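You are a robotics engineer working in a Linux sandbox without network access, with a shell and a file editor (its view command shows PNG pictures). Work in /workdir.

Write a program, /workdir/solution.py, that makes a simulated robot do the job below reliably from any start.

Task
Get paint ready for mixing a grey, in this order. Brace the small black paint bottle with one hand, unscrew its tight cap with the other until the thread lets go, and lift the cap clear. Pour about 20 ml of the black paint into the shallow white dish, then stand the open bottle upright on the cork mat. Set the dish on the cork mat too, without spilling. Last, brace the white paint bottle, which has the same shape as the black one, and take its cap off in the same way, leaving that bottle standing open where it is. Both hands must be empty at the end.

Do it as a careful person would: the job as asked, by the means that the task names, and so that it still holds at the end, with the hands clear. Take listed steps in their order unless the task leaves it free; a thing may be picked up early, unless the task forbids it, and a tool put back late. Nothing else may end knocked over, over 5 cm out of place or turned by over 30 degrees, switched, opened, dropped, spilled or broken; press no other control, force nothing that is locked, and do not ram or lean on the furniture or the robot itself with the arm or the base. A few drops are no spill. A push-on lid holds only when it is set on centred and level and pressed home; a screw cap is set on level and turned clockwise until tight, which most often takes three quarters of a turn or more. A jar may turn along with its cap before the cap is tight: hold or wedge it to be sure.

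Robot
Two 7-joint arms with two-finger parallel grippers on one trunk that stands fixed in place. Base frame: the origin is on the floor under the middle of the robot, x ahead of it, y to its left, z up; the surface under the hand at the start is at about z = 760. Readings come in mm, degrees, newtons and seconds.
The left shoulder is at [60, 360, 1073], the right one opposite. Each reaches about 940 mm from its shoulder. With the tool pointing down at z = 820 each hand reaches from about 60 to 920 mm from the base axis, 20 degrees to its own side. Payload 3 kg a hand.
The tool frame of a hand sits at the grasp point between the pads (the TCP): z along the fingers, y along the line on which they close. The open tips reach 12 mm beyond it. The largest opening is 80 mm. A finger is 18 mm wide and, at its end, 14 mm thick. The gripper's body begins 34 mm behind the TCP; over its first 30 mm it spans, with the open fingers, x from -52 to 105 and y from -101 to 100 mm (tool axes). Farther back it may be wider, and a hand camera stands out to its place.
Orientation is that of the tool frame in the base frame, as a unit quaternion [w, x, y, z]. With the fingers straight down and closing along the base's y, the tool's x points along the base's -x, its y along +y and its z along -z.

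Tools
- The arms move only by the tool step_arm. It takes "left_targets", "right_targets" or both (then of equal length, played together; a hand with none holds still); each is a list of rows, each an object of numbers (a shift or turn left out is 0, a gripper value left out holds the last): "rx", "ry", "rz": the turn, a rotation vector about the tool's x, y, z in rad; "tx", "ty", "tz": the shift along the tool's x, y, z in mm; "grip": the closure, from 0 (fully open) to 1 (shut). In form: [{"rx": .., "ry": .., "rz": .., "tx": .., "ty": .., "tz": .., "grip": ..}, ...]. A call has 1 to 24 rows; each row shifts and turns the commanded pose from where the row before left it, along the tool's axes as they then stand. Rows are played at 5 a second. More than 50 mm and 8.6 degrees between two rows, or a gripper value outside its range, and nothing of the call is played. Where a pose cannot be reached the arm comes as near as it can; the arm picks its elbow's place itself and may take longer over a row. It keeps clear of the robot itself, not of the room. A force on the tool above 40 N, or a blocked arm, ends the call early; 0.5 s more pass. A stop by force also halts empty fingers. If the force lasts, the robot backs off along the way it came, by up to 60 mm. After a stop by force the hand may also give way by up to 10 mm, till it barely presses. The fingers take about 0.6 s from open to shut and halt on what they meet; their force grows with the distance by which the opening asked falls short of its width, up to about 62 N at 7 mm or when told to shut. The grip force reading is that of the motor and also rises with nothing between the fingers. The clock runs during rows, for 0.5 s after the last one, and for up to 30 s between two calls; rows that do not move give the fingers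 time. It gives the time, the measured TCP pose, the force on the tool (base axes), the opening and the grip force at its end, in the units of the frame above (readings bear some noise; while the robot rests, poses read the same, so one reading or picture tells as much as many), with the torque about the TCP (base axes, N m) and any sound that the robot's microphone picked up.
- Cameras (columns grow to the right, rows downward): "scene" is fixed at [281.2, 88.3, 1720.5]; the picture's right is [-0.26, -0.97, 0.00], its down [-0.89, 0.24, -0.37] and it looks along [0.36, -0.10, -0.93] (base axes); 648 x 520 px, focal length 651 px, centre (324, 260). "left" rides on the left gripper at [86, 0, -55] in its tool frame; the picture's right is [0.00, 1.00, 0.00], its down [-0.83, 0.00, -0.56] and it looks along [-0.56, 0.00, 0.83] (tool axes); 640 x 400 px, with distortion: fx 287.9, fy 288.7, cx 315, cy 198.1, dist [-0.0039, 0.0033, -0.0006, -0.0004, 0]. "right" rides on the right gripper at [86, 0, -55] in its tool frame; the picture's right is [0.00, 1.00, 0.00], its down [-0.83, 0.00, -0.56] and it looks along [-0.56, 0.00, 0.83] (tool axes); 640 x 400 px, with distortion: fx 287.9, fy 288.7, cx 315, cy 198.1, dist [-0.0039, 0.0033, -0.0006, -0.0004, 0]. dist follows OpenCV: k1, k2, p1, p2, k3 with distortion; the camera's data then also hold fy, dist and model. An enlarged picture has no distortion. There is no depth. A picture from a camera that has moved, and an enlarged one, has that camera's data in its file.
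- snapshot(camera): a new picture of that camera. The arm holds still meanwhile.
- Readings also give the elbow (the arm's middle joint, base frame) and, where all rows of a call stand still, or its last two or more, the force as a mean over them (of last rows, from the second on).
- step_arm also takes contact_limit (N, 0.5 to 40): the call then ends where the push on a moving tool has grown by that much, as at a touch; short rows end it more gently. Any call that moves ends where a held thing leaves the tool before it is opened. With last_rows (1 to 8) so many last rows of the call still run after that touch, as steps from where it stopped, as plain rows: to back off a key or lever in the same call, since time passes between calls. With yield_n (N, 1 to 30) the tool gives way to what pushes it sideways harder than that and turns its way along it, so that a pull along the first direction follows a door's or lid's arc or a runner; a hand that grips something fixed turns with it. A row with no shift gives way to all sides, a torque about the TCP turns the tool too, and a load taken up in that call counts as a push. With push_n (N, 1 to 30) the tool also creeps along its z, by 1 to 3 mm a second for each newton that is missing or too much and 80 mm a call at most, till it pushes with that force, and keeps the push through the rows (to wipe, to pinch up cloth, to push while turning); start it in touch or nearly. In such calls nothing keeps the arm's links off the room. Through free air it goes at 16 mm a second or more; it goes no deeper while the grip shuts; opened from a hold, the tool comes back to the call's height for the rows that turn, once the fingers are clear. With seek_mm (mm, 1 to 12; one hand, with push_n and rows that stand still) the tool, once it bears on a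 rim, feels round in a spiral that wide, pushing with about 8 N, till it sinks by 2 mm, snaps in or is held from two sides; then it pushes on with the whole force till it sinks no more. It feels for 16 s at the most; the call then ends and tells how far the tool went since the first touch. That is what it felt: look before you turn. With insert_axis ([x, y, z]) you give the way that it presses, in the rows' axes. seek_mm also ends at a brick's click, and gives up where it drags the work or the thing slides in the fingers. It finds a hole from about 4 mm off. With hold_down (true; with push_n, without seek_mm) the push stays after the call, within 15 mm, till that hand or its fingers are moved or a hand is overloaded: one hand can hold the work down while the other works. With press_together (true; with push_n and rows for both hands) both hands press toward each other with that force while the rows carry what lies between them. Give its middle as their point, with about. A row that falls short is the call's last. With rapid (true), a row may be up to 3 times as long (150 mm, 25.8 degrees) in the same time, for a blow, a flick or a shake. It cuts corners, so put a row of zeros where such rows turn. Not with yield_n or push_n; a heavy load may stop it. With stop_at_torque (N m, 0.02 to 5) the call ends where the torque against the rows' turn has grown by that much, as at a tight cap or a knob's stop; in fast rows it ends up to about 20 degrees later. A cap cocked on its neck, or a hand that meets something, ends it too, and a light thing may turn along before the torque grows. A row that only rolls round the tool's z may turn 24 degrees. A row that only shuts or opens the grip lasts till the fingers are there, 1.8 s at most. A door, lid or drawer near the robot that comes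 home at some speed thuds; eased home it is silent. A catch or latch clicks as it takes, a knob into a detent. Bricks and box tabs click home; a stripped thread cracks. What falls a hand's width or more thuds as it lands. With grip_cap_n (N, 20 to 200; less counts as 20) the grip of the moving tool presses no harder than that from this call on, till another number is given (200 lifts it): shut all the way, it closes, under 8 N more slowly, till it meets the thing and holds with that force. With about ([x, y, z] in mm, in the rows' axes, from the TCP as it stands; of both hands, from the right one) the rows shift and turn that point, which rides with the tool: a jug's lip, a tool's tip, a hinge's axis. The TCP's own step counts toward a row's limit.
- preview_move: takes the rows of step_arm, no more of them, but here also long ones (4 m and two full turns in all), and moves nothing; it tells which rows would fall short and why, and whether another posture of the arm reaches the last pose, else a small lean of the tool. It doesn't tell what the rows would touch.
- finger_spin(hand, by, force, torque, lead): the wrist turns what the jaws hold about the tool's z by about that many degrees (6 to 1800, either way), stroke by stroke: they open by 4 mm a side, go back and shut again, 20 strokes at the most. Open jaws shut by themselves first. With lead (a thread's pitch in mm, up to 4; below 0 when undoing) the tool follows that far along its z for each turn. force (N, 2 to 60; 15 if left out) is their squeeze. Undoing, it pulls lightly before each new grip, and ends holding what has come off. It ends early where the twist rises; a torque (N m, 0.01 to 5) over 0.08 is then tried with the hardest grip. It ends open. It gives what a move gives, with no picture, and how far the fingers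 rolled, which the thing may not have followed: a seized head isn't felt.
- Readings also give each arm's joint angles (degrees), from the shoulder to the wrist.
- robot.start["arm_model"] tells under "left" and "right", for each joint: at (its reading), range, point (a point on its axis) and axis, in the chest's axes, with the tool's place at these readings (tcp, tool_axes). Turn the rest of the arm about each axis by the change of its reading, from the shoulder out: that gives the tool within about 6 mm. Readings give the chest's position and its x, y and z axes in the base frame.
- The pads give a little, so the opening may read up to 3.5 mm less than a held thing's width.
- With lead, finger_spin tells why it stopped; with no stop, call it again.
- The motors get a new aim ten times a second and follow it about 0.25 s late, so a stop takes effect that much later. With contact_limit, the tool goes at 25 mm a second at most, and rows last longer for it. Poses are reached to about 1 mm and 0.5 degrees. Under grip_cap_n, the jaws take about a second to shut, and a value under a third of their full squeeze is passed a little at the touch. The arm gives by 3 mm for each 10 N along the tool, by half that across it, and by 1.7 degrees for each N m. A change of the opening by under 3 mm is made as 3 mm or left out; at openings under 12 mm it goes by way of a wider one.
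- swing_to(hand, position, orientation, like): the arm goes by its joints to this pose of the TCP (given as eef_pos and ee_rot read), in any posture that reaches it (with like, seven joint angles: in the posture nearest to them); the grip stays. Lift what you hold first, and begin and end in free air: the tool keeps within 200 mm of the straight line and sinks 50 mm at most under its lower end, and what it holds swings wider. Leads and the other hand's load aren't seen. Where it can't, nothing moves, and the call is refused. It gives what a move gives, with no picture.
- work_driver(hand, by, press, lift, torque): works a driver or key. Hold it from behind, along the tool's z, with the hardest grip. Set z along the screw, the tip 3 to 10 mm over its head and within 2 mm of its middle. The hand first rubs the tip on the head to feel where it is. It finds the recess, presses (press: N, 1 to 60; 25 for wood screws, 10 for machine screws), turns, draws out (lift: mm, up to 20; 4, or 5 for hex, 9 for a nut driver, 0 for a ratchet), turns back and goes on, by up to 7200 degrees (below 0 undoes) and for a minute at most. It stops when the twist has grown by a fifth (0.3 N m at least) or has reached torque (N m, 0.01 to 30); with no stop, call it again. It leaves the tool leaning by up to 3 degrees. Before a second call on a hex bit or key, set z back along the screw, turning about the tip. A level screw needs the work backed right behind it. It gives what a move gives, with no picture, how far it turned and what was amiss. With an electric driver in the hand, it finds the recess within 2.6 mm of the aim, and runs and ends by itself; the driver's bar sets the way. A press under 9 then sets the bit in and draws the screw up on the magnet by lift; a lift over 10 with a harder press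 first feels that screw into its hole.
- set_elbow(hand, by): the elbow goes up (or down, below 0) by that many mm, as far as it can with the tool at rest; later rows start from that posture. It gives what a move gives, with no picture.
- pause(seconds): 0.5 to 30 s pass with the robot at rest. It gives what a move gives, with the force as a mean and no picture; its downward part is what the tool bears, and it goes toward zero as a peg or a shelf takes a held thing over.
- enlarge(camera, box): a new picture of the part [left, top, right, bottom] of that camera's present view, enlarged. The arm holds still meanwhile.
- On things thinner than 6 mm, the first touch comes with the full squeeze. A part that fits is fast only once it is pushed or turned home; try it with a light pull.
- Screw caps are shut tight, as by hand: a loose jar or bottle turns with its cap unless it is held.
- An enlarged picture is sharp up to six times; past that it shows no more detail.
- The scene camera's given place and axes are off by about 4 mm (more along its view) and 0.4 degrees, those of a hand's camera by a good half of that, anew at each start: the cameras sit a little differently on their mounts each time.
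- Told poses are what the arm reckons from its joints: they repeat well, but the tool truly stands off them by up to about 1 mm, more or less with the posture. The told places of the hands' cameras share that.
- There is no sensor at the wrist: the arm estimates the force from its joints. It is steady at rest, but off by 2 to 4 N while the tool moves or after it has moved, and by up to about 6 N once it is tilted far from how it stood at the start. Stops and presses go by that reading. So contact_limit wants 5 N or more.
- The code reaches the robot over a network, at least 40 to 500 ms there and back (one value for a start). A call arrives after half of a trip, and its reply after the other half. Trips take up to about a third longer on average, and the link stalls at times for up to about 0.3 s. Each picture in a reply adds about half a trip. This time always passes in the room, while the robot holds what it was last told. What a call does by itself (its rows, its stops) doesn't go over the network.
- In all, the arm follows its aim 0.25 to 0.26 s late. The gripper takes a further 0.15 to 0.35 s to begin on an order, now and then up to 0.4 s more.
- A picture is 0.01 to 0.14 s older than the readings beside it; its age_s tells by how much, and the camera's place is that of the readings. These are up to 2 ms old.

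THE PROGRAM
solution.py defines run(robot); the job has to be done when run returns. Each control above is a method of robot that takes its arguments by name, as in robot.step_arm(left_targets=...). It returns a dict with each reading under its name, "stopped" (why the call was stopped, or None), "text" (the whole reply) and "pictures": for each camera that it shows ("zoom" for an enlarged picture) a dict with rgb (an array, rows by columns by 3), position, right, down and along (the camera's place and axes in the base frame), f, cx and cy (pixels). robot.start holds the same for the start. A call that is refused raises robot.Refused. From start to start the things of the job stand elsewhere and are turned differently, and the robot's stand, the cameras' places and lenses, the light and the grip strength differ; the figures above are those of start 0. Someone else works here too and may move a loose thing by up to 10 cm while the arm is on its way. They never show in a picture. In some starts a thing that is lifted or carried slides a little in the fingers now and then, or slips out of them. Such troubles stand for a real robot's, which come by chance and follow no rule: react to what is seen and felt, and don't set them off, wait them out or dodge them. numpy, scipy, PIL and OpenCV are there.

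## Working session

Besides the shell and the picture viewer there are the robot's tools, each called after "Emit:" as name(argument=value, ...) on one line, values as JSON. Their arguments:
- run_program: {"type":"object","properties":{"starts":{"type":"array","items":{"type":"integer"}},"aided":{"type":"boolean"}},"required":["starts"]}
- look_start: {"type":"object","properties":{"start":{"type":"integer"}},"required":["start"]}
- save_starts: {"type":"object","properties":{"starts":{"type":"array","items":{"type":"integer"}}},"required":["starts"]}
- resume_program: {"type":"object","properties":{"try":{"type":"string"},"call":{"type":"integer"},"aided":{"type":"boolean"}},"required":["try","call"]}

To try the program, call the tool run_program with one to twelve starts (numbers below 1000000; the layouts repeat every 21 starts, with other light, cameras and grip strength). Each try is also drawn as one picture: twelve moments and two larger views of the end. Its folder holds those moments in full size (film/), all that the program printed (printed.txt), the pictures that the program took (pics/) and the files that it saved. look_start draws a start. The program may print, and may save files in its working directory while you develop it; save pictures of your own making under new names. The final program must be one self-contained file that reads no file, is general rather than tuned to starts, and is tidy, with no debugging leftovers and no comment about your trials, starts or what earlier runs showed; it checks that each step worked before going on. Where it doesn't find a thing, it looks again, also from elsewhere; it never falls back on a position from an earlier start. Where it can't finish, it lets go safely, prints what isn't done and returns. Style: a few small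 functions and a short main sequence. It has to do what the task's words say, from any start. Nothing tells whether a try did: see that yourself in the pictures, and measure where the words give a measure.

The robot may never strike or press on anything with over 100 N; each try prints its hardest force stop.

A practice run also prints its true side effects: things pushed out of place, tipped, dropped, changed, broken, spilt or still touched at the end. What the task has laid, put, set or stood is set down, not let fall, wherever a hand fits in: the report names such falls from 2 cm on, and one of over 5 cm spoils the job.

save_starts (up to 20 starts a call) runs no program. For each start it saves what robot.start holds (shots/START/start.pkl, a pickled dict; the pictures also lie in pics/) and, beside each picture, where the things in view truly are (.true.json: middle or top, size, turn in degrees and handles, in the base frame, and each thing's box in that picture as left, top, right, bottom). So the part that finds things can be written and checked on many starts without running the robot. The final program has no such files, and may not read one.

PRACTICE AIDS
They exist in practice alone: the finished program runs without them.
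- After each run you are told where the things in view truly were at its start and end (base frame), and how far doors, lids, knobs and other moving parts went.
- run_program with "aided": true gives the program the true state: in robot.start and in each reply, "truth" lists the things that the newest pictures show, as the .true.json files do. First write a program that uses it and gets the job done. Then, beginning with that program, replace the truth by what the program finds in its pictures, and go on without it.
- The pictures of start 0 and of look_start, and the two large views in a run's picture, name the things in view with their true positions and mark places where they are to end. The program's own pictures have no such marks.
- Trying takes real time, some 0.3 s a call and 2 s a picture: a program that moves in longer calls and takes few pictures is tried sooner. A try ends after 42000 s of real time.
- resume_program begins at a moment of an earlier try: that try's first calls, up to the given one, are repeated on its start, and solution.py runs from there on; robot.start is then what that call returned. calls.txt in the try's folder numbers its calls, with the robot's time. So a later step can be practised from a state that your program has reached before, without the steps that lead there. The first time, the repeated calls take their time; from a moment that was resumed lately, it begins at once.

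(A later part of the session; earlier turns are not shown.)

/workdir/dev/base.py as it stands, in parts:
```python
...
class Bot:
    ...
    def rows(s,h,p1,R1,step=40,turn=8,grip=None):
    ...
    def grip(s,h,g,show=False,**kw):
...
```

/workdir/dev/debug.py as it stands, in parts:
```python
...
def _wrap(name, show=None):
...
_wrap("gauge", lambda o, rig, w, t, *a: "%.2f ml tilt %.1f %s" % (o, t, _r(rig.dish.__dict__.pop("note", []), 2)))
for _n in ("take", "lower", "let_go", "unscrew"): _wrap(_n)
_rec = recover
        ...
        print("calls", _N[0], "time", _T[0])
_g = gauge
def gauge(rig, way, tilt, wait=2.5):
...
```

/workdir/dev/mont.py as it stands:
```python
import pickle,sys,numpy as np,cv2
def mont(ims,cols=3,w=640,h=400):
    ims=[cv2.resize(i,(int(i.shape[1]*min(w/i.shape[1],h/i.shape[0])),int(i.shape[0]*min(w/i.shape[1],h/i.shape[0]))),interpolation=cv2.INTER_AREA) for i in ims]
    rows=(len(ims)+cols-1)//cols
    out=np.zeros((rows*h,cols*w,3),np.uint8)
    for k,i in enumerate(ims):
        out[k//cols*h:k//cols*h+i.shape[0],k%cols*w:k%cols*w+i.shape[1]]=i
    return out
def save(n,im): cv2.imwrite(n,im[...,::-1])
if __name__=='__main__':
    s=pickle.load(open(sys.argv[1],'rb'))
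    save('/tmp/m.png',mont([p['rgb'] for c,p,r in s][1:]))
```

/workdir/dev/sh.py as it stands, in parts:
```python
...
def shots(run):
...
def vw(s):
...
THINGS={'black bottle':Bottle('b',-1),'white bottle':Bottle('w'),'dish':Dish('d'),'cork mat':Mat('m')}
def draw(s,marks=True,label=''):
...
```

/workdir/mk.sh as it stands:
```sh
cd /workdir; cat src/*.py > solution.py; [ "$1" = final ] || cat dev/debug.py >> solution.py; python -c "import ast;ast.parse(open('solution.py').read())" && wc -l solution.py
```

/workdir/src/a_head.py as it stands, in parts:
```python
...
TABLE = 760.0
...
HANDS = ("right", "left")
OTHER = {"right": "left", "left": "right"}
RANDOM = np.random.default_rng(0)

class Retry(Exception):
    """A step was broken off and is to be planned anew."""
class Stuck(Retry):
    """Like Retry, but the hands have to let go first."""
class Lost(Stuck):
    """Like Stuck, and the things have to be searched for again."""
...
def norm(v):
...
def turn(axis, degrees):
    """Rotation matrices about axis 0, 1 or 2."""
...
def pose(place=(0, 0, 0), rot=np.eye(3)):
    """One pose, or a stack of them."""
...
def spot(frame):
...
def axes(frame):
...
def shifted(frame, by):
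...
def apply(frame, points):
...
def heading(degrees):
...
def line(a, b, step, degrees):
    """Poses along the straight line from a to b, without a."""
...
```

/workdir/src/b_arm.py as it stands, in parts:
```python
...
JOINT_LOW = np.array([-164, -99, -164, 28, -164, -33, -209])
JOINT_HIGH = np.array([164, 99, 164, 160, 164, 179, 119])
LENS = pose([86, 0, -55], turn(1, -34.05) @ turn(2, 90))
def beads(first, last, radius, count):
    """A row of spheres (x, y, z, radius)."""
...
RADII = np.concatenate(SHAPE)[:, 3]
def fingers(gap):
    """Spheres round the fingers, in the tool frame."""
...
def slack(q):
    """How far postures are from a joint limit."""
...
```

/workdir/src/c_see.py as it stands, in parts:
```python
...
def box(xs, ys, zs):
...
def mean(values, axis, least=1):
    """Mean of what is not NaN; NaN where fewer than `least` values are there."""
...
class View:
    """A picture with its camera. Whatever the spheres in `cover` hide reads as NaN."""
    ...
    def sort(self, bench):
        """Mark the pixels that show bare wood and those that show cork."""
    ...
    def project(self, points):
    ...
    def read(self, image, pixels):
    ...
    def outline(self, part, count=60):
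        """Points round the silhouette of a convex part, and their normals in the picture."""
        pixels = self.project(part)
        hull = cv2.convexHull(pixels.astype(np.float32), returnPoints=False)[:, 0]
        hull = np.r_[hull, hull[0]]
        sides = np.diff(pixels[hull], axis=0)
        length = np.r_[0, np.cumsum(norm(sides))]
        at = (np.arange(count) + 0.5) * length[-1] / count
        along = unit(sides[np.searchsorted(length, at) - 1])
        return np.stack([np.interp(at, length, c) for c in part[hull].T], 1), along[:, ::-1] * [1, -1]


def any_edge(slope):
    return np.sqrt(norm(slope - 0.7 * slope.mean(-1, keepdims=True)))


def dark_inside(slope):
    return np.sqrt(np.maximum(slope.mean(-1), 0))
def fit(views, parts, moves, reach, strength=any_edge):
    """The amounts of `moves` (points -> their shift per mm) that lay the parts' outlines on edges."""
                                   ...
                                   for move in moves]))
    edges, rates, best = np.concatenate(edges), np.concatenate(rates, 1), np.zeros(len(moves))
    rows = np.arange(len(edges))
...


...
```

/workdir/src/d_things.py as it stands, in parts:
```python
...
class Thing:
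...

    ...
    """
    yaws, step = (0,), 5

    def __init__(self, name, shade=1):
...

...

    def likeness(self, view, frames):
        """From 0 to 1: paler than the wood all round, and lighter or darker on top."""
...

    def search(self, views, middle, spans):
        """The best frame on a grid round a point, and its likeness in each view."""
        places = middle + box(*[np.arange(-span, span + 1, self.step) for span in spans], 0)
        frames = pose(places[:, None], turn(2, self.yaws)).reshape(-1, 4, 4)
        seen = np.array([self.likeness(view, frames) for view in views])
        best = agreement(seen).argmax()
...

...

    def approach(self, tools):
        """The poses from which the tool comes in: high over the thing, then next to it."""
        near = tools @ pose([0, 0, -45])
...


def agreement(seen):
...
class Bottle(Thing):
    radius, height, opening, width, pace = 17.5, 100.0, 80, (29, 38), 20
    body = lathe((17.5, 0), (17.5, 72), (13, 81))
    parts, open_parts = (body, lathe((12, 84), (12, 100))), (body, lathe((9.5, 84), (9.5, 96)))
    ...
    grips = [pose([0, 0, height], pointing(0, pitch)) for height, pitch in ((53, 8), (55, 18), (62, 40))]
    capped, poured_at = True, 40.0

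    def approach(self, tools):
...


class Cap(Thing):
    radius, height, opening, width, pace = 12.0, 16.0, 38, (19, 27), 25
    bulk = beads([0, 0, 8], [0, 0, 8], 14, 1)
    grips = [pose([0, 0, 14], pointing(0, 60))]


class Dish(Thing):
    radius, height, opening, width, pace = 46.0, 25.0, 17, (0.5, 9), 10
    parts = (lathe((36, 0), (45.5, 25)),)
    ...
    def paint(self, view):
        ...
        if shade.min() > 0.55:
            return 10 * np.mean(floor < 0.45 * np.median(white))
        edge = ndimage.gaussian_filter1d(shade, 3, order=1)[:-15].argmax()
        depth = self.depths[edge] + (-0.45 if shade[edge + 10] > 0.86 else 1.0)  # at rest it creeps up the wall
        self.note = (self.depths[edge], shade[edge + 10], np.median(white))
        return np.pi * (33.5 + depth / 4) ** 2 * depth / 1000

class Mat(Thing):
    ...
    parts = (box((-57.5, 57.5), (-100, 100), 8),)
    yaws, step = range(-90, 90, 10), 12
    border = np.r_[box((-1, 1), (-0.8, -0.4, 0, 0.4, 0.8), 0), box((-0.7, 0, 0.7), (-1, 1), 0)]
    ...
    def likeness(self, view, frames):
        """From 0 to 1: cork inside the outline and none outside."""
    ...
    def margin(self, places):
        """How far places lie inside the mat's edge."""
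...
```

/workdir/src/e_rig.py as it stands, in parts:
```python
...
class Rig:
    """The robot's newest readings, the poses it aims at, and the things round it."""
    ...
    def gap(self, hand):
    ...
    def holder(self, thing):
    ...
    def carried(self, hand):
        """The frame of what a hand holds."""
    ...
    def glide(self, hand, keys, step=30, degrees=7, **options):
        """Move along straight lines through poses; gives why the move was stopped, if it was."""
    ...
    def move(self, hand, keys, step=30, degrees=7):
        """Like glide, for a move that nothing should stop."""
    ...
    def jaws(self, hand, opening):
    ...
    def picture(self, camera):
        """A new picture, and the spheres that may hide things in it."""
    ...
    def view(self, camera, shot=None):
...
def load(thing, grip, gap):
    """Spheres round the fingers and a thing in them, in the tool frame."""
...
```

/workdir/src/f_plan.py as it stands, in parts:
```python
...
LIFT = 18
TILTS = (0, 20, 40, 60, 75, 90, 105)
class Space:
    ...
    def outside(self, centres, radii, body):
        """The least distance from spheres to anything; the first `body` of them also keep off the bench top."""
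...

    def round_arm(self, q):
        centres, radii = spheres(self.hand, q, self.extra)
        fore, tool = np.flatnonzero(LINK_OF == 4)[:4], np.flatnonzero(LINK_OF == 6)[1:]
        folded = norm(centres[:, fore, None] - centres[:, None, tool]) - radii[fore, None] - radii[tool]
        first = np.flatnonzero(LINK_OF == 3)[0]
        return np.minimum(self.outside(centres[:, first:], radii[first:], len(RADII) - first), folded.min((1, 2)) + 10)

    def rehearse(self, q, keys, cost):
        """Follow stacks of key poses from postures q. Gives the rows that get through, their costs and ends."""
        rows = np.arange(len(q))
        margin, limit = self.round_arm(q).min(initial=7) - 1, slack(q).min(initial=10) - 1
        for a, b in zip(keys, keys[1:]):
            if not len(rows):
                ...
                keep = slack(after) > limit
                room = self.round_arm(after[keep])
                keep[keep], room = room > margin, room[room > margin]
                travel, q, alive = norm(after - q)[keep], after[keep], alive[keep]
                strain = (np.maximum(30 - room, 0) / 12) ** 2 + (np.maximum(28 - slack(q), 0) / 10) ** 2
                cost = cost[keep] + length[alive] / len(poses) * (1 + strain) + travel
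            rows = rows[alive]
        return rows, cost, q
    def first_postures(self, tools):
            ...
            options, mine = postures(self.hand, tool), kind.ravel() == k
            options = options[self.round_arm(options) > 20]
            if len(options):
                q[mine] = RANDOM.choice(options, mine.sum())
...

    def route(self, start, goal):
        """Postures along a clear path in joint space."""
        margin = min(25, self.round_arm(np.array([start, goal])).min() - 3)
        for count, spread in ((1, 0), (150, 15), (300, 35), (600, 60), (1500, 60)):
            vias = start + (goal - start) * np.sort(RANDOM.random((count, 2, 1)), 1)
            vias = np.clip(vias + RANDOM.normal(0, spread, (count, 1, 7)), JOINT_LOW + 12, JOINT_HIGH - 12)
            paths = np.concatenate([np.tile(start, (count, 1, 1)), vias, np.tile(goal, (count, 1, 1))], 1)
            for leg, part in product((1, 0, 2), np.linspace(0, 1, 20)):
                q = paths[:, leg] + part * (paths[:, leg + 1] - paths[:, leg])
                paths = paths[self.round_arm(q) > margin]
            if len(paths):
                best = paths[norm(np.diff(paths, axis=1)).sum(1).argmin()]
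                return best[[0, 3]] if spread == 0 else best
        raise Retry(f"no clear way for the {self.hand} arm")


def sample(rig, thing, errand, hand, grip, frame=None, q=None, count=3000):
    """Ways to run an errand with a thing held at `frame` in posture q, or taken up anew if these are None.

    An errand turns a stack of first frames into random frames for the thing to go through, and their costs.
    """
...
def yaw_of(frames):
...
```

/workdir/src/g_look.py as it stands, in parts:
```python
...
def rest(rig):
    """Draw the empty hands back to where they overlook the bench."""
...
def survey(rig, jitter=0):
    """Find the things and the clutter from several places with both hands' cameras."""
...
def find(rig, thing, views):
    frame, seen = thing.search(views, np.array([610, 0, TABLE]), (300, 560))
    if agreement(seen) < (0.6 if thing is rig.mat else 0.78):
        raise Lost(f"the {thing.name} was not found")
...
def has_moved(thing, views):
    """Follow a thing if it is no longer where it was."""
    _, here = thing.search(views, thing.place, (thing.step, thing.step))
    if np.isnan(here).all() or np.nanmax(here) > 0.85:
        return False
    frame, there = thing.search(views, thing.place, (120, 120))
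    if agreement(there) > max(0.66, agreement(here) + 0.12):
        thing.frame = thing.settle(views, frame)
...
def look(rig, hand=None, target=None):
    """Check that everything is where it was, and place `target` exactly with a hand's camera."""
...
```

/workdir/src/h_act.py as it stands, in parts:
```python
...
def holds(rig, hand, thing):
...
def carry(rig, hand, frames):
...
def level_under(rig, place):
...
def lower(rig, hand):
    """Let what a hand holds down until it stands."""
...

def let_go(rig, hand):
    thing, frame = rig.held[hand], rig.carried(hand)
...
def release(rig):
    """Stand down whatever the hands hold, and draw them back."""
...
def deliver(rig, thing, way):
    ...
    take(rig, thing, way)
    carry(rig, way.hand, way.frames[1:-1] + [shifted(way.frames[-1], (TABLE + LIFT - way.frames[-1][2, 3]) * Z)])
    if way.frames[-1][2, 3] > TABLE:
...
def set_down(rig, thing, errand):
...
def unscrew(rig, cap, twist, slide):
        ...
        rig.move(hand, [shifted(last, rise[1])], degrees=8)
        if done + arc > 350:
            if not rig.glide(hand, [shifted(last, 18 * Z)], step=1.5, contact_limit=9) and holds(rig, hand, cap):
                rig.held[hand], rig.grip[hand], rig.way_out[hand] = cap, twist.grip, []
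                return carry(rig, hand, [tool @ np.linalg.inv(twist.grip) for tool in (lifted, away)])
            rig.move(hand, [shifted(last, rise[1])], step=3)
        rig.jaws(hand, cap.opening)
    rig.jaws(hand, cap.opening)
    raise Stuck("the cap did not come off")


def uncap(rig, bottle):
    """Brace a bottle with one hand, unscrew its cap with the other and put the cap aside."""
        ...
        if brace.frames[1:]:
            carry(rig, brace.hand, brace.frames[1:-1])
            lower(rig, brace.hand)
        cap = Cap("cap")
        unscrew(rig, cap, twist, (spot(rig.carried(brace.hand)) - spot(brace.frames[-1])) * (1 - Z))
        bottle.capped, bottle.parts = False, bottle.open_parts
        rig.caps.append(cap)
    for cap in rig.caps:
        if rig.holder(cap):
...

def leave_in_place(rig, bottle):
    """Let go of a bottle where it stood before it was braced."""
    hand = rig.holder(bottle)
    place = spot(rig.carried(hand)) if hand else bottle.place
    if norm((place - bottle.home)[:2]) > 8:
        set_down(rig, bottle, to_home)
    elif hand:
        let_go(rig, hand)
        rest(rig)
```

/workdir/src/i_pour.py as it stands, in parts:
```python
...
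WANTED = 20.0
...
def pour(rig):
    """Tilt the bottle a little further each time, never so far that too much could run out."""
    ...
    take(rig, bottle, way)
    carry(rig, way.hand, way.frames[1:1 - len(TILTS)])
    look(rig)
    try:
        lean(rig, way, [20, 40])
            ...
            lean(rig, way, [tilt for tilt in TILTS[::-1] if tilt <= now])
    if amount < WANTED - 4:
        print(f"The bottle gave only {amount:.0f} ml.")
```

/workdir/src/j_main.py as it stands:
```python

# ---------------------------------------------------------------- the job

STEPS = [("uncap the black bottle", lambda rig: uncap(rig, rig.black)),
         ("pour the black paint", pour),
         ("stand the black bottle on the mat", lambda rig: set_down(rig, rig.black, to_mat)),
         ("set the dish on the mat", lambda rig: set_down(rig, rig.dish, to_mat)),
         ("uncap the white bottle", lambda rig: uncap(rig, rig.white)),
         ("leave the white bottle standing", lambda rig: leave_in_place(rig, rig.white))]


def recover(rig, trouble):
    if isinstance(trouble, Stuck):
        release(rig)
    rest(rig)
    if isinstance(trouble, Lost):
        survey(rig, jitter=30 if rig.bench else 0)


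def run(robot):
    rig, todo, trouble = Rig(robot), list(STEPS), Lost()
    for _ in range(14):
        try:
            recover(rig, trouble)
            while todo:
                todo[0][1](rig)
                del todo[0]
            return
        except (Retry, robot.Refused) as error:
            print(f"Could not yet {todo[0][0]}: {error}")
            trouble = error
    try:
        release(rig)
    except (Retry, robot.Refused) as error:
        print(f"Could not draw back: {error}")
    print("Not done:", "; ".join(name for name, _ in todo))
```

View /tmp/m.png

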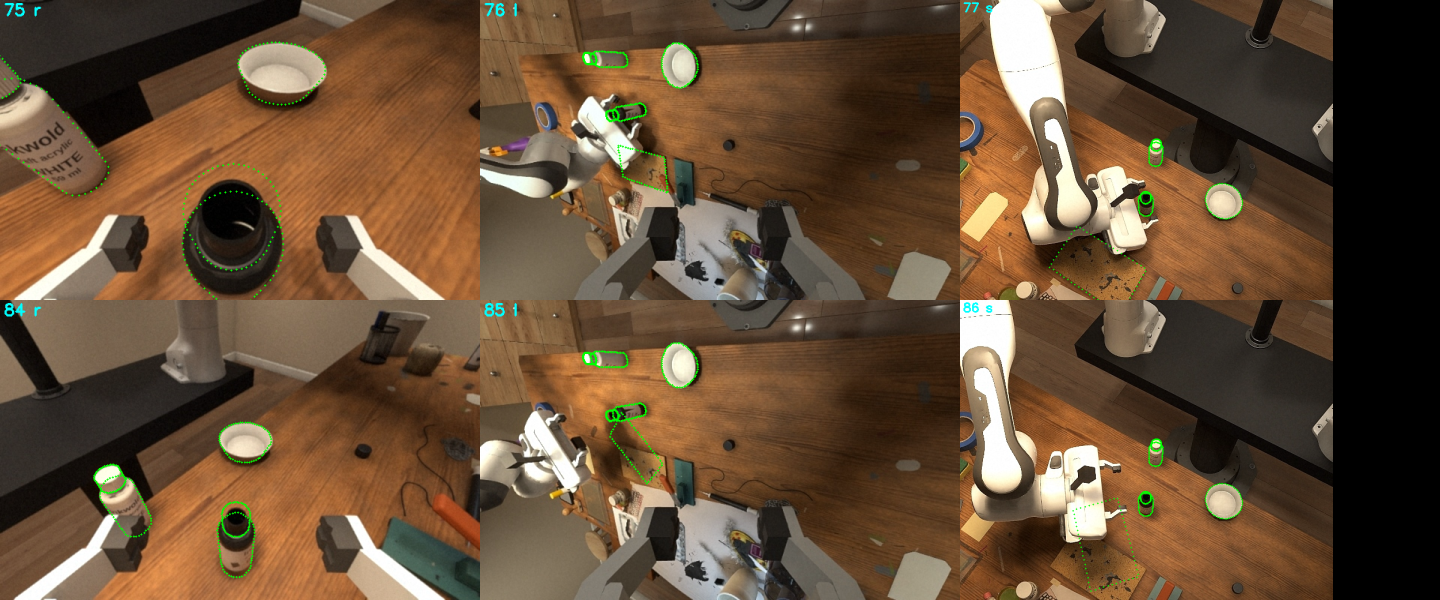

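```bash
cd /workdir/dev; export OMP_NUM_THREADS=1; cat > t13.py <<'E'
from sh import *
import re
def looks(run):
    S=shots(run); 
    for n,s in S.items():
        if s['camera']=='scene' and n-1 in S and n-2 in S and S[n-2]['camera']=='right': yield n,[S[n-2],S[n-1],s]
def frames(mat,base,span,yaws,step):
    places=spot(base)+box(*[np.arange(-span,span+1,step)]*2,0)
    return pose(places[:,None],turn(2,yaw_of(base)+np.array(yaws))).reshape(-1,4,4)
def best(mat,vs,F):
    seen=np.array([mat.likeness(v,F) for v in vs]); k=agreement(seen).argmax(); return F[k],seen[:,k]
rng=np.random.default_rng(0); rows=[]
for d in sorted(glob.glob('/workdir/runs/01[24]_*/shots.pkl')):
    run=d.split('/')[-2]; true=None
    for n,ss in looks(run):
        if true is None: true=ss[0]['frames']['cork mat']
        vs=[vw(s) for s in ss]; mat=Mat('m')
        over=any(ss[0]['held'][h] and (setattr(mat,'frame',true) or mat.margin(spot(ss[0]['aim'][h]@np.linalg.inv(ss[0]['grip'][h])))>10) for h in HANDS)
        for k in range(4):
            off=0*X if k==0 else rng.uniform(35,100)*heading(rng.uniform(0,360))
            base=shifted(true,off)
            _,here=best(mat,vs,frames(mat,base,6,[0],6)); f,there=best(mat,vs,frames(mat,base,108,[-10,0,10],9))
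            rows.append((run,n,over,k,here,there,norm(spot(f)-spot(true))))
pickle.dump(rows,open('/tmp/matrows.pkl','wb'))
E
time python t13.py; cat > t14.py <<'E'
from lib import *
import pickle,warnings; warnings.simplefilter('ignore')
R=pickle.load(open('/tmp/matrows.pkl','rb'))
for floor,gain in ((.66,.12),(.66,.2),(.6,.2),(.6,.25),(.55,.25),(.55,.3)):
    mv=np.array([not(np.isnan(h).all() or np.nanmax(h)>.85) and agreement(t)>max(floor,agreement(h)+gain) for _,_,_,_,h,t,_ in R])
    k=np.array([r[3] for r in R]); ov=np.array([bool(r[2]) for r in R]); e=np.array([r[6] for r in R])
    print(floor,gain,'false',(mv&(k==0)&(e>15)).sum(),(mv&(k==0)).sum(),'of',(k==0).sum(),'| found %.2f wrong %.2f'%((mv&(e<20))[k>0].mean(),(mv&(e>=20))[k>0].mean()),'| over: found %.2f wrong %.2f n%d'%((mv&(e<20))[(k>0)&ov].mean(),(mv&(e>=20))[(k>0)&ov].mean(),((k>0)&ov).sum()))
for r in R:
    if r[2] and r[3]==0: print(r[0],r[1],r[4].round(2),r[5].round(2),round(r[6]))
E
python t14.py
```

```text
0.66 0.12 false 0 1 of 171 | found 0.81 wrong 0.01 | over: found 0.61 wrong 0.00 n66
0.66 0.2 false 0 0 of 171 | found 0.80 wrong 0.01 | over: found 0.61 wrong 0.00 n66
0.6 0.2 false 0 0 of 171 | found 0.88 wrong 0.01 | over: found 0.67 wrong 0.00 n66
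0.6 0.25 false 0 0 of 171 | found 0.86 wrong 0.01 | over: found 0.67 wrong 0.00 n66
0.55 0.25 false 0 0 of 171 | found 0.89 wrong 0.01 | over: found 0.68 wrong 0.00 n66
0.55 0.3 false 0 0 of 171 | found 0.86 wrong 0.01 | over: found 0.68 wrong 0.00 n66
012_start0 117 [nan nan nan] [ nan 0.47 0.38] 63
012_start0 142 [nan nan nan] [ nan  nan 0.47] 37
012_start1 173 [1.   0.71 1.  ] [1.   0.78 0.96] 9
012_start1 199 [0.82  nan  nan] [0.82  nan  nan] 0
012_start2 145 [nan nan  1.] [nan nan  1.] 9
012_start2 170 [0.91  nan 1.  ] [0.81  nan 1.  ] 0
012_start3 140 [nan nan nan] [0.87  nan  nan] 9
012_start3 165 [ nan 0.47  nan] [ nan 0.61  nan] 9
012_start4 114 [ nan  nan 0.95] [0.87  nan  nan] 20
012_start4 138 [nan nan 0.9] [ nan  nan 0.86] 0
012_start5 114 [ nan  nan 0.75] [ nan  nan 0.98] 13
012_start5 139 [nan nan  1.] [nan nan  1.] 9
014_start10 131 [0.94  nan 1.  ] [0.87  nan 0.97] 0
014_start10 156 [ nan 0.67 0.99] [ nan 0.62 0.94] 0
014_start11 173 [ nan 0.77 1.  ] [ nan 0.91 0.9 ] 27
014_start11 198 [nan nan  1.] [ nan  nan 0.85] 13
014_start7 137 [nan nan  1.] [nan nan  1.] 0
014_start7 161 [ nan  nan 0.81] [ nan  nan 0.84] 9
014_start8 158 [0.99 0.88 1.  ] [0.99 0.88 1.  ] 0
014_start8 183 [0.94  nan 1.  ] [0.71  nan 0.95] 9
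014_start9 124 [nan nan  1.] [nan nan  1.] 9
014_start9 149 [0.94  nan 0.82] [0.71  nan 0.96] 9
real	0m12.278s
user	0m12.477s
sys	0m0.537s
```

```bash
cd /workdir/dev; export OMP_NUM_THREADS=1; cat > t15.py <<'E'
from sh import *
import time
def contrast(self, view, frame):
    total = 0
    for part in self.parts:
        points, normals = view.outline(apply(frame, part))
        outer, inner = (view.read(view.tone, view.project(points) + side * normals) for side in (2, -2))
        total += np.nansum(np.sqrt(norm(outer - inner)))
    return total
def sag(self, view, frame):
    tried = box(range(-2, 5, 2), (-1,0,1), range(-30, 5))
    sc=np.array([contrast(self,view,frame @ pose(shift)) for shift in tried]); k=sc.argmax()
    near=tried[:,2]>=-5
    return tried[k],sc[near].max()/sc[~near].max()
for d in sorted(glob.glob('/workdir/runs/01[234]*/shots.pkl')):
    run=d.split('/')[-2]; S=shots(run); out=[]
    for n,s in S.items():
        h=s['camera']
        if h in HANDS and s['held'][h] and s['held'][h]!='cap':
            tool=pose(s['picture']['position'],np.array([s['picture'][k] for k in('right','down','along')]).T)@np.linalg.inv(LENS)
            frame=tool@np.linalg.inv(s['grip'][h])
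            if frame[2,2]<.97: continue
            b=Dish('d') if s['held'][h]=='dish' else Bottle('b')
            if s['held'][h]!='dish': b.parts=b.open_parts
            o='%d%s'%(n,s['held'][h][0])
            for cover in (np.zeros((0,4)),np.c_[apply(tool,fingers(33 if s['held'][h]!='dish' else 3)[:,:3]),fingers(3)[:,3]-5]):
                s['cover']=cover; sh,r=sag(b,vw(s),frame); o+=' %d,%d,%d(%.2f)'%(*sh,r)
            out.append(o)
    if out: print(run[:3]+run[9:],' | '.join(out))
E
python t15.py
```

```text
0120 64b 2,0,-2(1.27) 2,0,-2(1.26) | 115b 2,0,-2(1.23) 2,0,-2(1.21) | 140d 0,-1,3(1.70) 0,-1,3(1.68)
0121 114b 2,-1,-2(1.05) 4,0,-6(0.97) | 171b -2,0,2(1.05) 4,-1,-5(1.04) | 198d 0,1,3(1.14) 0,1,3(1.08)
0122 92b 0,0,0(1.18) 4,0,-4(1.18) | 143b 2,0,-3(1.15) 2,0,-3(1.18) | 169d 0,0,2(1.45) 0,0,2(1.37)
0123 82b 2,0,-2(1.08) 4,1,-6(1.00) | 139b 2,0,-2(1.05) 4,1,-7(1.00) | 163d 0,0,2(1.46) 0,0,2(1.45)
0124 61b 2,0,-2(1.25) 2,0,-2(1.25) | 113b 2,0,-3(1.18) 2,0,-3(1.17) | 136d 0,1,2(1.59) 0,1,2(1.50)
0125 62b 4,0,-2(1.22) 4,0,-2(1.23) | 113b 4,0,-2(1.20) 4,0,-2(1.22) | 138d 0,1,2(1.58) 0,1,2(1.40)
01310 64b 2,0,-2(1.30) 2,0,-2(1.29)
01311 80b 2,0,-3(1.04) 4,0,-6(0.95)
0136 72b -2,0,-17(0.65) 2,0,-21(0.68)
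0137 69b 4,0,-2(1.25) 4,0,-2(1.25)
0138 72b 4,0,-2(1.25) 4,0,-2(1.30)
0139 59b 2,0,-1(1.26) 4,0,-3(1.28)
01410 64b 4,0,-3(1.28) 4,0,-3(1.31) | 130b 0,0,4(1.29) 0,0,4(1.41) | 154d 0,0,2(1.40) 2,1,1(1.35)
01411 105b 2,0,-1(1.23) 2,0,-1(1.25) | 171b 2,0,-1(1.17) 2,0,-1(1.19) | 196d 0,-1,3(1.46) 0,-1,3(1.37)
0147 69b 4,0,-2(1.25) 4,0,-2(1.26) | 136b 4,0,-3(1.16) 4,0,-3(1.17) | 159d 0,0,2(1.65) 0,0,2(1.58)
0148 74b 4,0,-2(1.23) 4,0,-2(1.29) | 156b -2,0,-29(0.80) -2,0,-29(0.68) | 182d 0,-1,2(1.32) 0,-1,2(1.23)
0149 59b 4,0,-2(1.29) 4,0,-2(1.32) | 122b 4,0,-2(1.21) 4,0,-2(1.24) | 148d 0,0,3(1.50) 0,0,3(1.41)
```

```bash
cd /workdir/dev; export OMP_NUM_THREADS=1; cat > t16.py <<'E'
from sh import *
THINGS['black bottle'].parts=Bottle.open_parts
save('/tmp/m.png',mont([draw(shots(r)[n],True,r) for r,n in eval(sys.argv[1])],3,480,300))
E
python t16.py "[('014_start8',156),('012_start1',114),('013_start11',80),('013_start6',72),('014_start10',130),('012_start1',198)]"
```

```text
(no output)
```

View /tmp/m.png

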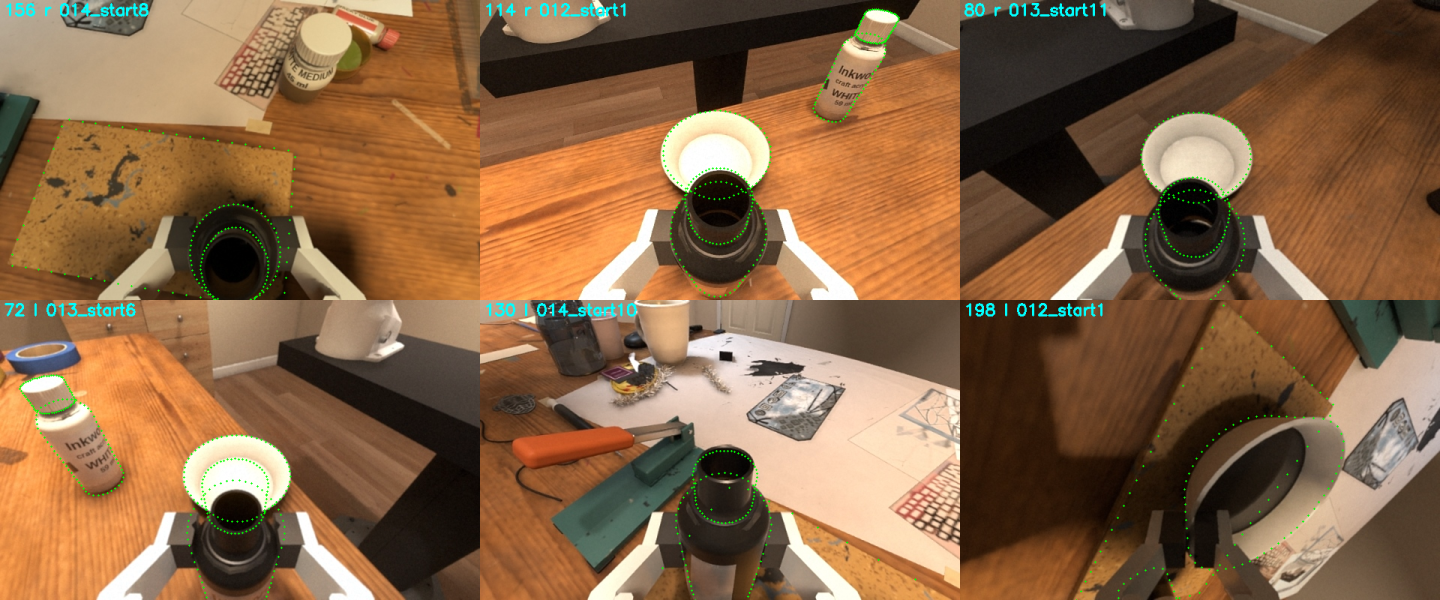

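```bash
cd /workdir; cp -r src /tmp/src_v14; python - <<'E'
import re
def sub(path, old, new):
    s=open('src/'+path).read(); assert s.count(old)==1,(path,old,s.count(old)); open('src/'+path,'w').write(s.replace(old,new))

# ---- fit guard
sub('c_see.py','''    edges, rates, best = np.concatenate(edges)''','''    if not edges:
        raise Retry("what was to be measured is out of view")
    edges, rates, best = np.concatenate(edges)''')

# ---- things
sub('d_things.py','''    yaws, step = (0,), 5
''','''    yaws, step, sure = (0,), 5, 0.78
''')
sub('d_things.py','''    def search(self, views, middle, spans):
        """The best frame on a grid round a point, and its likeness in each view."""
        places = middle + box(*[np.arange(-span, span + 1, self.step) for span in spans], 0)
        frames = pose(places[:, None], turn(2, self.yaws)).reshape(-1, 4, 4)
''','''    def search(self, views, middle, spans, yaws=(0,)):
        """The best frame on a grid round a frame, and its likeness in each view."""
        places = spot(middle) + box(*[np.arange(-span, span + 1, self.step) for span in spans], 0)
        frames = pose(places[:, None], axes(middle) @ turn(2, yaws)).reshape(-1, 4, 4)
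''')
sub('d_things.py','''    def approach(self, tools):
        """The poses from which''','''    def has_slid(self, view, frame):
        """Whether the outline of a held thing shows better some way under its frame."""
        shifts = box(range(-2, 5, 2), (-1, 0, 1), range(-30, 5))
        contrast = [sum(view.contrast(apply(frame, part + shift)) for part in self.parts) for shift in shifts]
        return shifts[np.argmax(contrast), 2] < -5

    def approach(self, tools):
        """The poses from which''')
sub('c_see.py','''along[:, ::-1] * [1, -1]
''','''along[:, ::-1] * [1, -1]

    def contrast(self, part):
        """How much the picture changes across the silhouette of a convex part."""
        points, normals = self.outline(part)
        outer, inner = (self.read(self.tone, self.project(points) + side * normals) for side in (2, -2))
        return np.nansum(np.sqrt(norm(outer - inner)))
''')
sub('d_things.py','''    radius, height, opening, width, pace = 17.5, 100.0, 80, (29, 38), 20
''','''    radius, foot, height, opening, width, pace = 17.5, 17.5, 100.0, 80, (29, 38), 20
''')
sub('d_things.py','''    capped, poured_at = True, 40.0
''','''    neck, capped, poured_at, poured = (14, 20.5), True, 40.0, False
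''')
sub('d_things.py','38, (19, 27), 25','38, (20.5, 27), 25')
sub('d_things.py','''    radius, height, opening, width, pace = 46.0, 25.0, 17,''','''    radius, foot, height, opening, width, pace = 46.0, 36.0, 25.0, 17,''')
sub('d_things.py','return 10 * np.mean(floor','return 14 * np.mean(floor')
sub('d_things.py','''        depth = self.depths[edge] + (-0.45 if shade[edge + 10] > 0.86 else 1.0)  # at rest it creeps up the wall
        self.note = (self.depths[edge], shade[edge + 10], np.median(white))
''','''        crispness = shade[edge + 6] - shade[max(edge - 6, 0)]  # a crisp edge has crept up the wall, a soft one lags
        depth = self.depths[edge] + np.interp(crispness, (0.53, 0.66), (1.0, -0.45))
        self.note = (self.depths[edge], crispness, np.median(white))
''')
sub('d_things.py','yaws, step = range(-90, 90, 10), 12','yaws, step, sure = range(-90, 90, 10), 9, 0.6')

# ---- looking
sub('g_look.py','''    frame, seen = thing.search(views, np.array([610, 0, TABLE]), (300, 560))
    if agreement(seen) < (0.6 if thing is rig.mat else 0.78):''','''    frame, seen = thing.search(views, pose([610, 0, TABLE]), (300, 560), thing.yaws)
    if agreement(seen) < thing.sure:''')
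sub('g_look.py','thing.search(views, thing.place, (thing.step, thing.step))','thing.search(views, thing.frame, (thing.step, thing.step))')
sub('g_look.py','''thing.search(views, thing.place, (120, 120))
    if agreement(there) > max(0.66, agreement(here) + 0.12):''','''thing.search(views, thing.frame, (120, 120))
    if agreement(there) > max(min(thing.sure, 0.66), agreement(here) + 0.16):''')

# ---- planning
sub('f_plan.py','''    def round_arm(self, q):
''','''    def round_arm(self, q):
        """How far postures are from touching anything, and from a joint limit or from folding up."""
''')
sub('f_plan.py','''        return np.minimum(self.outside(centres[:, first:], radii[first:], len(RADII) - first), folded.min((1, 2)) + 10)
''','''        room = self.outside(centres[:, first:], radii[first:], len(RADII) - first)
        return room, np.minimum(slack(q), folded.min((1, 2)) + 13)
''')
sub('f_plan.py','''        rows = np.arange(len(q))
        margin, limit = self.round_arm(q).min(initial=7) - 1, slack(q).min(initial=10) - 1
''','''        rows, (room, ease) = np.arange(len(q)), self.round_arm(q)
        margin, limit = room.min(initial=7) - 1, ease.min(initial=10) - 1
''')
sub('f_plan.py','''                room = self.round_arm(after[keep])
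                keep[keep], room = room > margin, room[room > margin]
                travel, q, alive = norm(after - q)[keep], after[keep], alive[keep]
                strain = (np.maximum(30 - room, 0) / 12) ** 2 + (np.maximum(28 - slack(q), 0) / 10) ** 2
                cost = cost[keep] + length[alive] / len(poses) * (1 + strain) + travel
''','''                room, ease = self.round_arm(after[keep])
                strain = (np.maximum(30 - room, 0) / 12) ** 2 + (np.maximum(28 - ease, 0) / 10) ** 2
                keep[keep] = clear = (room > margin) & (ease > limit)
                travel, q, alive = norm(after - q)[keep], after[keep], alive[keep]
                cost = cost[keep] + length[alive] / len(poses) * (1 + strain[clear]) + travel
''')
sub('f_plan.py','''            options = options[self.round_arm(options) > 20]
''','''            room, ease = self.round_arm(options)
            options = options[(room > 20) & (ease > 12)]
''')
s=open('src/f_plan.py').read()
a=s.index('    def route('); b=s.index('def sample(')
s=s[:a]+'''    def route(self, start, goal):
        """Postures along a path in joint space that keeps well clear, except where its ends do not."""
        ends = np.array([start, goal])
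        end_room, end_ease = self.round_arm(ends)
        for count, spread, wide in ((1, 0, 45), (150, 15, 45), (300, 35, 45), (600, 35, 30), (1500, 60, 18)):
            vias = start + (goal - start) * np.sort(RANDOM.random((count, 2, 1)), 1)
            vias = np.clip(vias + RANDOM.normal(0, spread, (count, 1, 7)), JOINT_LOW + 12, JOINT_HIGH - 12)
            paths = np.concatenate([np.tile(start, (count, 1, 1)), vias, np.tile(goal, (count, 1, 1))], 1)
            for part, leg in product(np.arange(61) * 23 % 61 / 60, (1, 0, 2)):
                q = paths[:, leg] + part * (paths[:, leg + 1] - paths[:, leg])
                room, ease = self.round_arm(q)
                margin = (end_room - 3 + norm(q[:, None] - ends) * wide / 90).min(1, initial=wide)
                paths = paths[(room > margin) & (ease > end_ease.min(initial=10) - 3)]
            if len(paths):
                best = paths[norm(np.diff(paths, axis=1)).sum(1).argmin()]
                return best[[0, 3]] if spread == 0 else best
        raise Retry(f"no clear way for the {self.hand} arm")


'''+s[b:]
open('src/f_plan.py','w').write(s)

# ---- handling
sub('h_act.py','''def let_go(rig, hand):''','''def stand(rig, hand):
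    """Stand a held thing down; if it has slid in the fingers, take it again at the right height."""
    lower(rig, hand)
    place = spot(rig.carried(hand))
    slid = place[2] - level_under(rig, place)
    if slid > 5:
        rig.jaws(hand, rig.held[hand].opening)
        rig.move(hand, [shifted(rig.aim[hand], -slid * Z)], step=5)
        rig.jaws(hand, 0)


def check_grip(rig, hand):
    """Look at what a hand holds just over the bench, and put the grip right if it has slid."""
    thing, frame = rig.held[hand], rig.carried(hand)
    if thing.parts and frame[2, 3] < TABLE + LIFT + 5:
        view = View(rig.picture(hand)[0], rig.camera_error[hand])
        if thing.has_slid(view, rig.tool(hand) @ np.linalg.inv(rig.grip[hand])):
            stand(rig, hand)
            carry(rig, hand, [frame])


def convey(rig, hand, frames):
    """Carry a thing along frames, making sure on the way that it clears the mat's edge."""
    thing, keys = rig.held[hand], [rig.carried(hand), *frames]
    path = [frame for a, b in zip(keys, keys[1:]) for frame in line(a, b, thing.pace, thing.pace / 4)]
    edge = np.argmax(rig.mat.margin(spot(np.array(path))) > -thing.radius - 8)
    if edge:
        carry(rig, hand, path[:edge])
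        check_grip(rig, hand)
    carry(rig, hand, path[edge:])


def let_go(rig, hand):''')
sub('d_things.py','''    bulk = beads([0, 0, 8], [0, 0, 8], 14, 1)
''','''    parts, bulk = (), beads([0, 0, 8], [0, 0, 8], 14, 1)
''')
sub('h_act.py','    carry(rig, way.hand, way.frames[1:-1] + [shifted','    convey(rig, way.hand, way.frames[1:-1] + [shifted')
sub('h_act.py','''            carry(rig, brace.hand, brace.frames[1:-1])
            lower(rig, brace.hand)
''','''            convey(rig, brace.hand, brace.frames[1:-1])
            stand(rig, brace.hand)
''')
sub('h_act.py','''        if done + arc > 350:
            if not rig.glide(hand, [shifted(last, 18 * Z)], step=1.5, contact_limit=9) and holds(rig, hand, cap):
                rig.held[hand], rig.grip[hand], rig.way_out[hand] = cap, twist.grip, []
                return carry(rig, hand, [tool @ np.linalg.inv(twist.grip) for tool in (lifted, away)])
            rig.move(hand, [shifted(last, rise[1])], step=3)
        rig.jaws(hand, cap.opening)
    rig.jaws(hand, cap.opening)
    raise Stuck("the cap did not come off")
''','''        if done + arc > 350 and not rig.glide(hand, [shifted(last, 18 * Z)], step=1.5, contact_limit=9):
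            if holds(rig, hand, cap):
                rig.held[hand], rig.grip[hand], rig.way_out[hand] = cap, twist.grip, []
                return carry(rig, hand, [tool @ np.linalg.inv(twist.grip) for tool in (lifted, away)])
        rig.jaws(hand, cap.opening)
    bare = Bottle.neck[0] < rig.gap(hand) < Bottle.neck[1]
    rig.jaws(hand, cap.opening)
    if not bare:
        raise Stuck("the cap did not come off")
    rest(rig)
''')
sub('h_act.py','''        rig.caps.append(cap)
''','''        rig.caps += [cap] if rig.holder(cap) else []
''')
sub('h_act.py','''def leave_in_place(rig, bottle):
    """Let go of a bottle where it stood before it was braced."""
    hand = rig.holder(bottle)
    place = spot(rig.carried(hand)) if hand else bottle.place
    if norm((place - bottle.home)[:2]) > 8:
        set_down(rig, bottle, to_home)
    elif hand:
        let_go(rig, hand)
        rest(rig)
''','''def leave_in_place(rig, bottle):
    """Let go of a bottle where it stood before it was braced."""
    hand = rig.holder(bottle)
    if hand and norm((spot(rig.carried(hand)) - bottle.home)[:2]) < 8:
        let_go(rig, hand)
        rest(rig)
    else:
        set_down(rig, bottle, to_home)
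''')
sub('i_pour.py','''    carry(rig, way.hand, way.frames[1:1 - len(TILTS)])
    look(rig)
''','''    convey(rig, way.hand, way.frames[1:1 - len(TILTS)])
    check_grip(rig, way.hand)
    look(rig)
''')
sub('i_pour.py','''    if amount < WANTED - 4:
''','''    bottle.poured = True
    if amount < WANTED - 4:
''')
open('src/j_main.py','w').write('''

# ---------------------------------------------------------------- the job

def is_open(rig, bottle):
    return not bottle.capped and not any(rig.holder(cap) for cap in rig.caps)


def is_on_mat(rig, thing):
    return thing.frame is not None and not rig.holder(thing) and rig.mat.margin(thing.place) > thing.foot


def is_home(rig, thing):
    return thing.home is not None and not rig.holder(thing) and norm((thing.place - thing.home)[:2]) < 20


def steps_left(rig):
    """The steps of the job that are not done, in their order, each with what does it."""
    black, white, dish = rig.black, rig.white, rig.dish
    steps = [("uncap the black bottle", black.poured or is_open(rig, black), lambda: uncap(rig, black)),
             ("pour the black paint", black.poured, lambda: pour(rig)),
             ("stand the black bottle on the mat", is_on_mat(rig, black), lambda: set_down(rig, black, to_mat)),
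             ("set the dish on the mat", is_on_mat(rig, dish), lambda: set_down(rig, dish, to_mat)),
             ("uncap the white bottle", is_open(rig, white), lambda: uncap(rig, white)),
             ("leave the white bottle standing", is_home(rig, white), lambda: leave_in_place(rig, white))]
    return [(name, act) for name, done, act in steps if not done]


def recover(rig, trouble):
    if isinstance(trouble, Stuck):
        release(rig)
    rest(rig)
    if isinstance(trouble, Lost):
        survey(rig, jitter=30 if rig.bench else 0)


def run(robot):
    rig, trouble = Rig(robot), Lost()
    for _ in range(ROUNDS):
        try:
            if trouble:
                recover(rig, trouble)
            for _, act in steps_left(rig)[:1]:
                act()
            look(rig)
            trouble = None
            if not steps_left(rig):
                return
        except (Retry, robot.Refused) as error:
            print(f"Planning anew: {error}")
            trouble = error
    try:
        release(rig)
    except (Retry, robot.Refused) as error:
        print(f"Could not draw back: {error}")
    print("Not done:", "; ".join(name for name, _ in steps_left(rig)))
''')
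sub('a_head.py','RANDOM = np','ROUNDS = 22  # steps and attempts at them, all told\nRANDOM = np')
s=open('dev/debug.py').read()
s=s[:s.index('_g = gauge')]
s=s.replace('for _n in ("take", "lower", "let_go", "unscrew"): _wrap(_n)','for _n in ("take", "lower", "let_go", "unscrew", "stand", "check_grip"): _wrap(_n)')
open('dev/debug.py','w').write(s)
E
bash mk.sh; cat dev/fake.py dev/all.sh
```

```text
1330 solution.py
"""Offline logic test: ideal robot, true places, real clutter maps."""
import lib
from lib import *
import time,warnings,pickle,os,sys
warnings.simplefilter('ignore')
class Fake:
    class Refused(Exception): pass
    def __init__(s,start):
        s.q={h:lookout(h,*LOOKOUTS[-1]) for h in HANDS}; s.g={h:80. for h in HANDS}; s.cmd={h:chain(h,s.q[h])[-1] for h in HANDS}
        s.start=s.reply(); s.calls=0; s.rows=0; s.log=[]; s.minroom=99
    def reply(s,stopped=None):
        r={'stopped':stopped}
        for h in HANDS:
            T=chain(h,s.q[h])[-1]; x,y,z,w=Rotation.from_matrix(axes(T)).as_quat()
            r.update({h+'_eef_pos':spot(T),h+'_ee_rot':[w,x,y,z],h+'_joint angles':s.q[h],h+'_finger_gap':s.g[h]})
        return r
    def swing_to(s,hand,position,orientation,like):
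        s.calls+=1; s.q[hand]=np.array(like); s.cmd[hand]=chain(hand,like)[-1]; return s.reply()
    def step_arm(s,contact_limit=None,**k):
        s.calls+=1; (n,rows),=k.items(); h=n.split('_')[0]
        for r in rows:
            s.rows+=1
            if 'grip' in r:
                s.g[h]=80*(1-r['grip'])
                if r['grip']==1:
                    z=s.cmd[h][2,3]-TABLE; s.g[h]=3 if z<40 else 33 if z<80 else 23
            T=s.cmd[h]@pose([r.get(a,0) for a in('tx','ty','tz')],Rotation.from_rotvec([r.get(a,0) for a in('rx','ry','rz')]).as_matrix())
            if contact_limit==6:
                f=spot(T@np.linalg.inv(s.rig.grip[h]))
                if f[2]<level_under(s.rig,f)-1: return s.reply('contact')
            q=follow(h,s.q[h][None],T[None])[0]
            if not slack(q)>2: print('   FELL SHORT',h,s.q[h].round()); return s.reply('short')
            s.q[h]=q; s.cmd[h]=T
        return s.reply()
def bench_of(s):
    fn=f'/tmp/bench{s}.pkl'
    if not os.path.exists(fn):
        vs=[v for v in views_of(s)[3:] if v.cam!='scene']; tr=truth(s)
        ths=[Bottle('black',-1),Bottle('white'),Dish('dish')]
        for th in ths: th.frame=pose([*tr[th.name],TABLE])
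        pickle.dump(Bench(vs,ths).__dict__,open(fn,'wb'))
    b=Bench.__new__(Bench); b.__dict__=pickle.load(open(fn,'rb')); return b
lib.look=lambda *a,**k:None
_take=lib.take; _plan=lib.plan; _pu=lib.plan_uncapping
def take(rig,thing,way):
    if not rig.holder(thing): rig.robot.log.append('%s:%s%d/%d'%(thing.name[:2].upper(),way.hand[0],yaw_of(way.frames[0]),np.degrees(np.arcsin(-way.grip[2,2]))))
    _take(rig,thing,way)
def plan(rig,thing,errand,**k):
    w=_plan(rig,thing,errand,**k); hi='^' if w and w[0].frames[1][2,3]>TABLE+124.5 else ''
    rig.robot.log.append('%s%s(%d%s)'%('' if rig is rig.robot.rig else '?',errand.__name__.replace('to_','')[:3],len(w),hi)); return w
def plan_uncapping(rig,b):
    a,t=_pu(rig,b); d=norm(spot(a.frames[-1])-b.place); rig.robot.log.append('U%s'%('' if d<1 else '%d'%d)); return a,t
lib.take=take; lib.plan=plan; lib.plan_uncapping=plan_uncapping
def trial(s,shake=0):
    f=Fake(s); rig=f.rig=Rig(f); tr=truth(s); rig.bench=bench_of(s%21)
    for th,n in((rig.black,'black'),(rig.white,'white'),(rig.dish,'dish'),(rig.mat,'mat')): th.frame=pose([*tr[n],TABLE])
    if shake:
        rng=np.random.default_rng(shake*100+s); th=[rig.black,rig.white,rig.dish][rng.integers(3)]
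        for _ in range(99):
            p=th.place+rng.uniform(60,100)*heading(rng.uniform(0,360))
            if np.isfinite(crowding(rig,th,p[None],0))[0]: th.frame=pose(p); f.log.append('moved %s %s'%(th.name[:2],p[:2].round())); break
    t=time.time()
    try:
        for step in (lambda:uncap(rig,rig.black),lambda:pour(rig),lambda:set_down(rig,rig.black,to_mat),lambda:set_down(rig,rig.dish,to_mat),lambda:uncap(rig,rig.white),lambda:leave_in_place(rig,rig.white)):
            step(); f.log.append('|')
    except Retry as e: f.log.append('FAIL '+str(e))
    print(s,' '.join(f.log),'%d calls %.0fs'%(f.calls,time.time()-t),flush=True)
if __name__=='__main__':
    for s in eval(sys.argv[1]): trial(s,int(sys.argv[2]) if len(sys.argv)>2 else 0)
export OMP_NUM_THREADS=1 OPENBLAS_NUM_THREADS=1; cd /workdir/dev
(python fake.py "range(0,11)" $1 > /tmp/a.txt 2>&1 &  python fake.py "range(11,21)" $1 > /tmp/b.txt 2>&1; wait); cat /tmp/a.txt /tmp/b.txt
```

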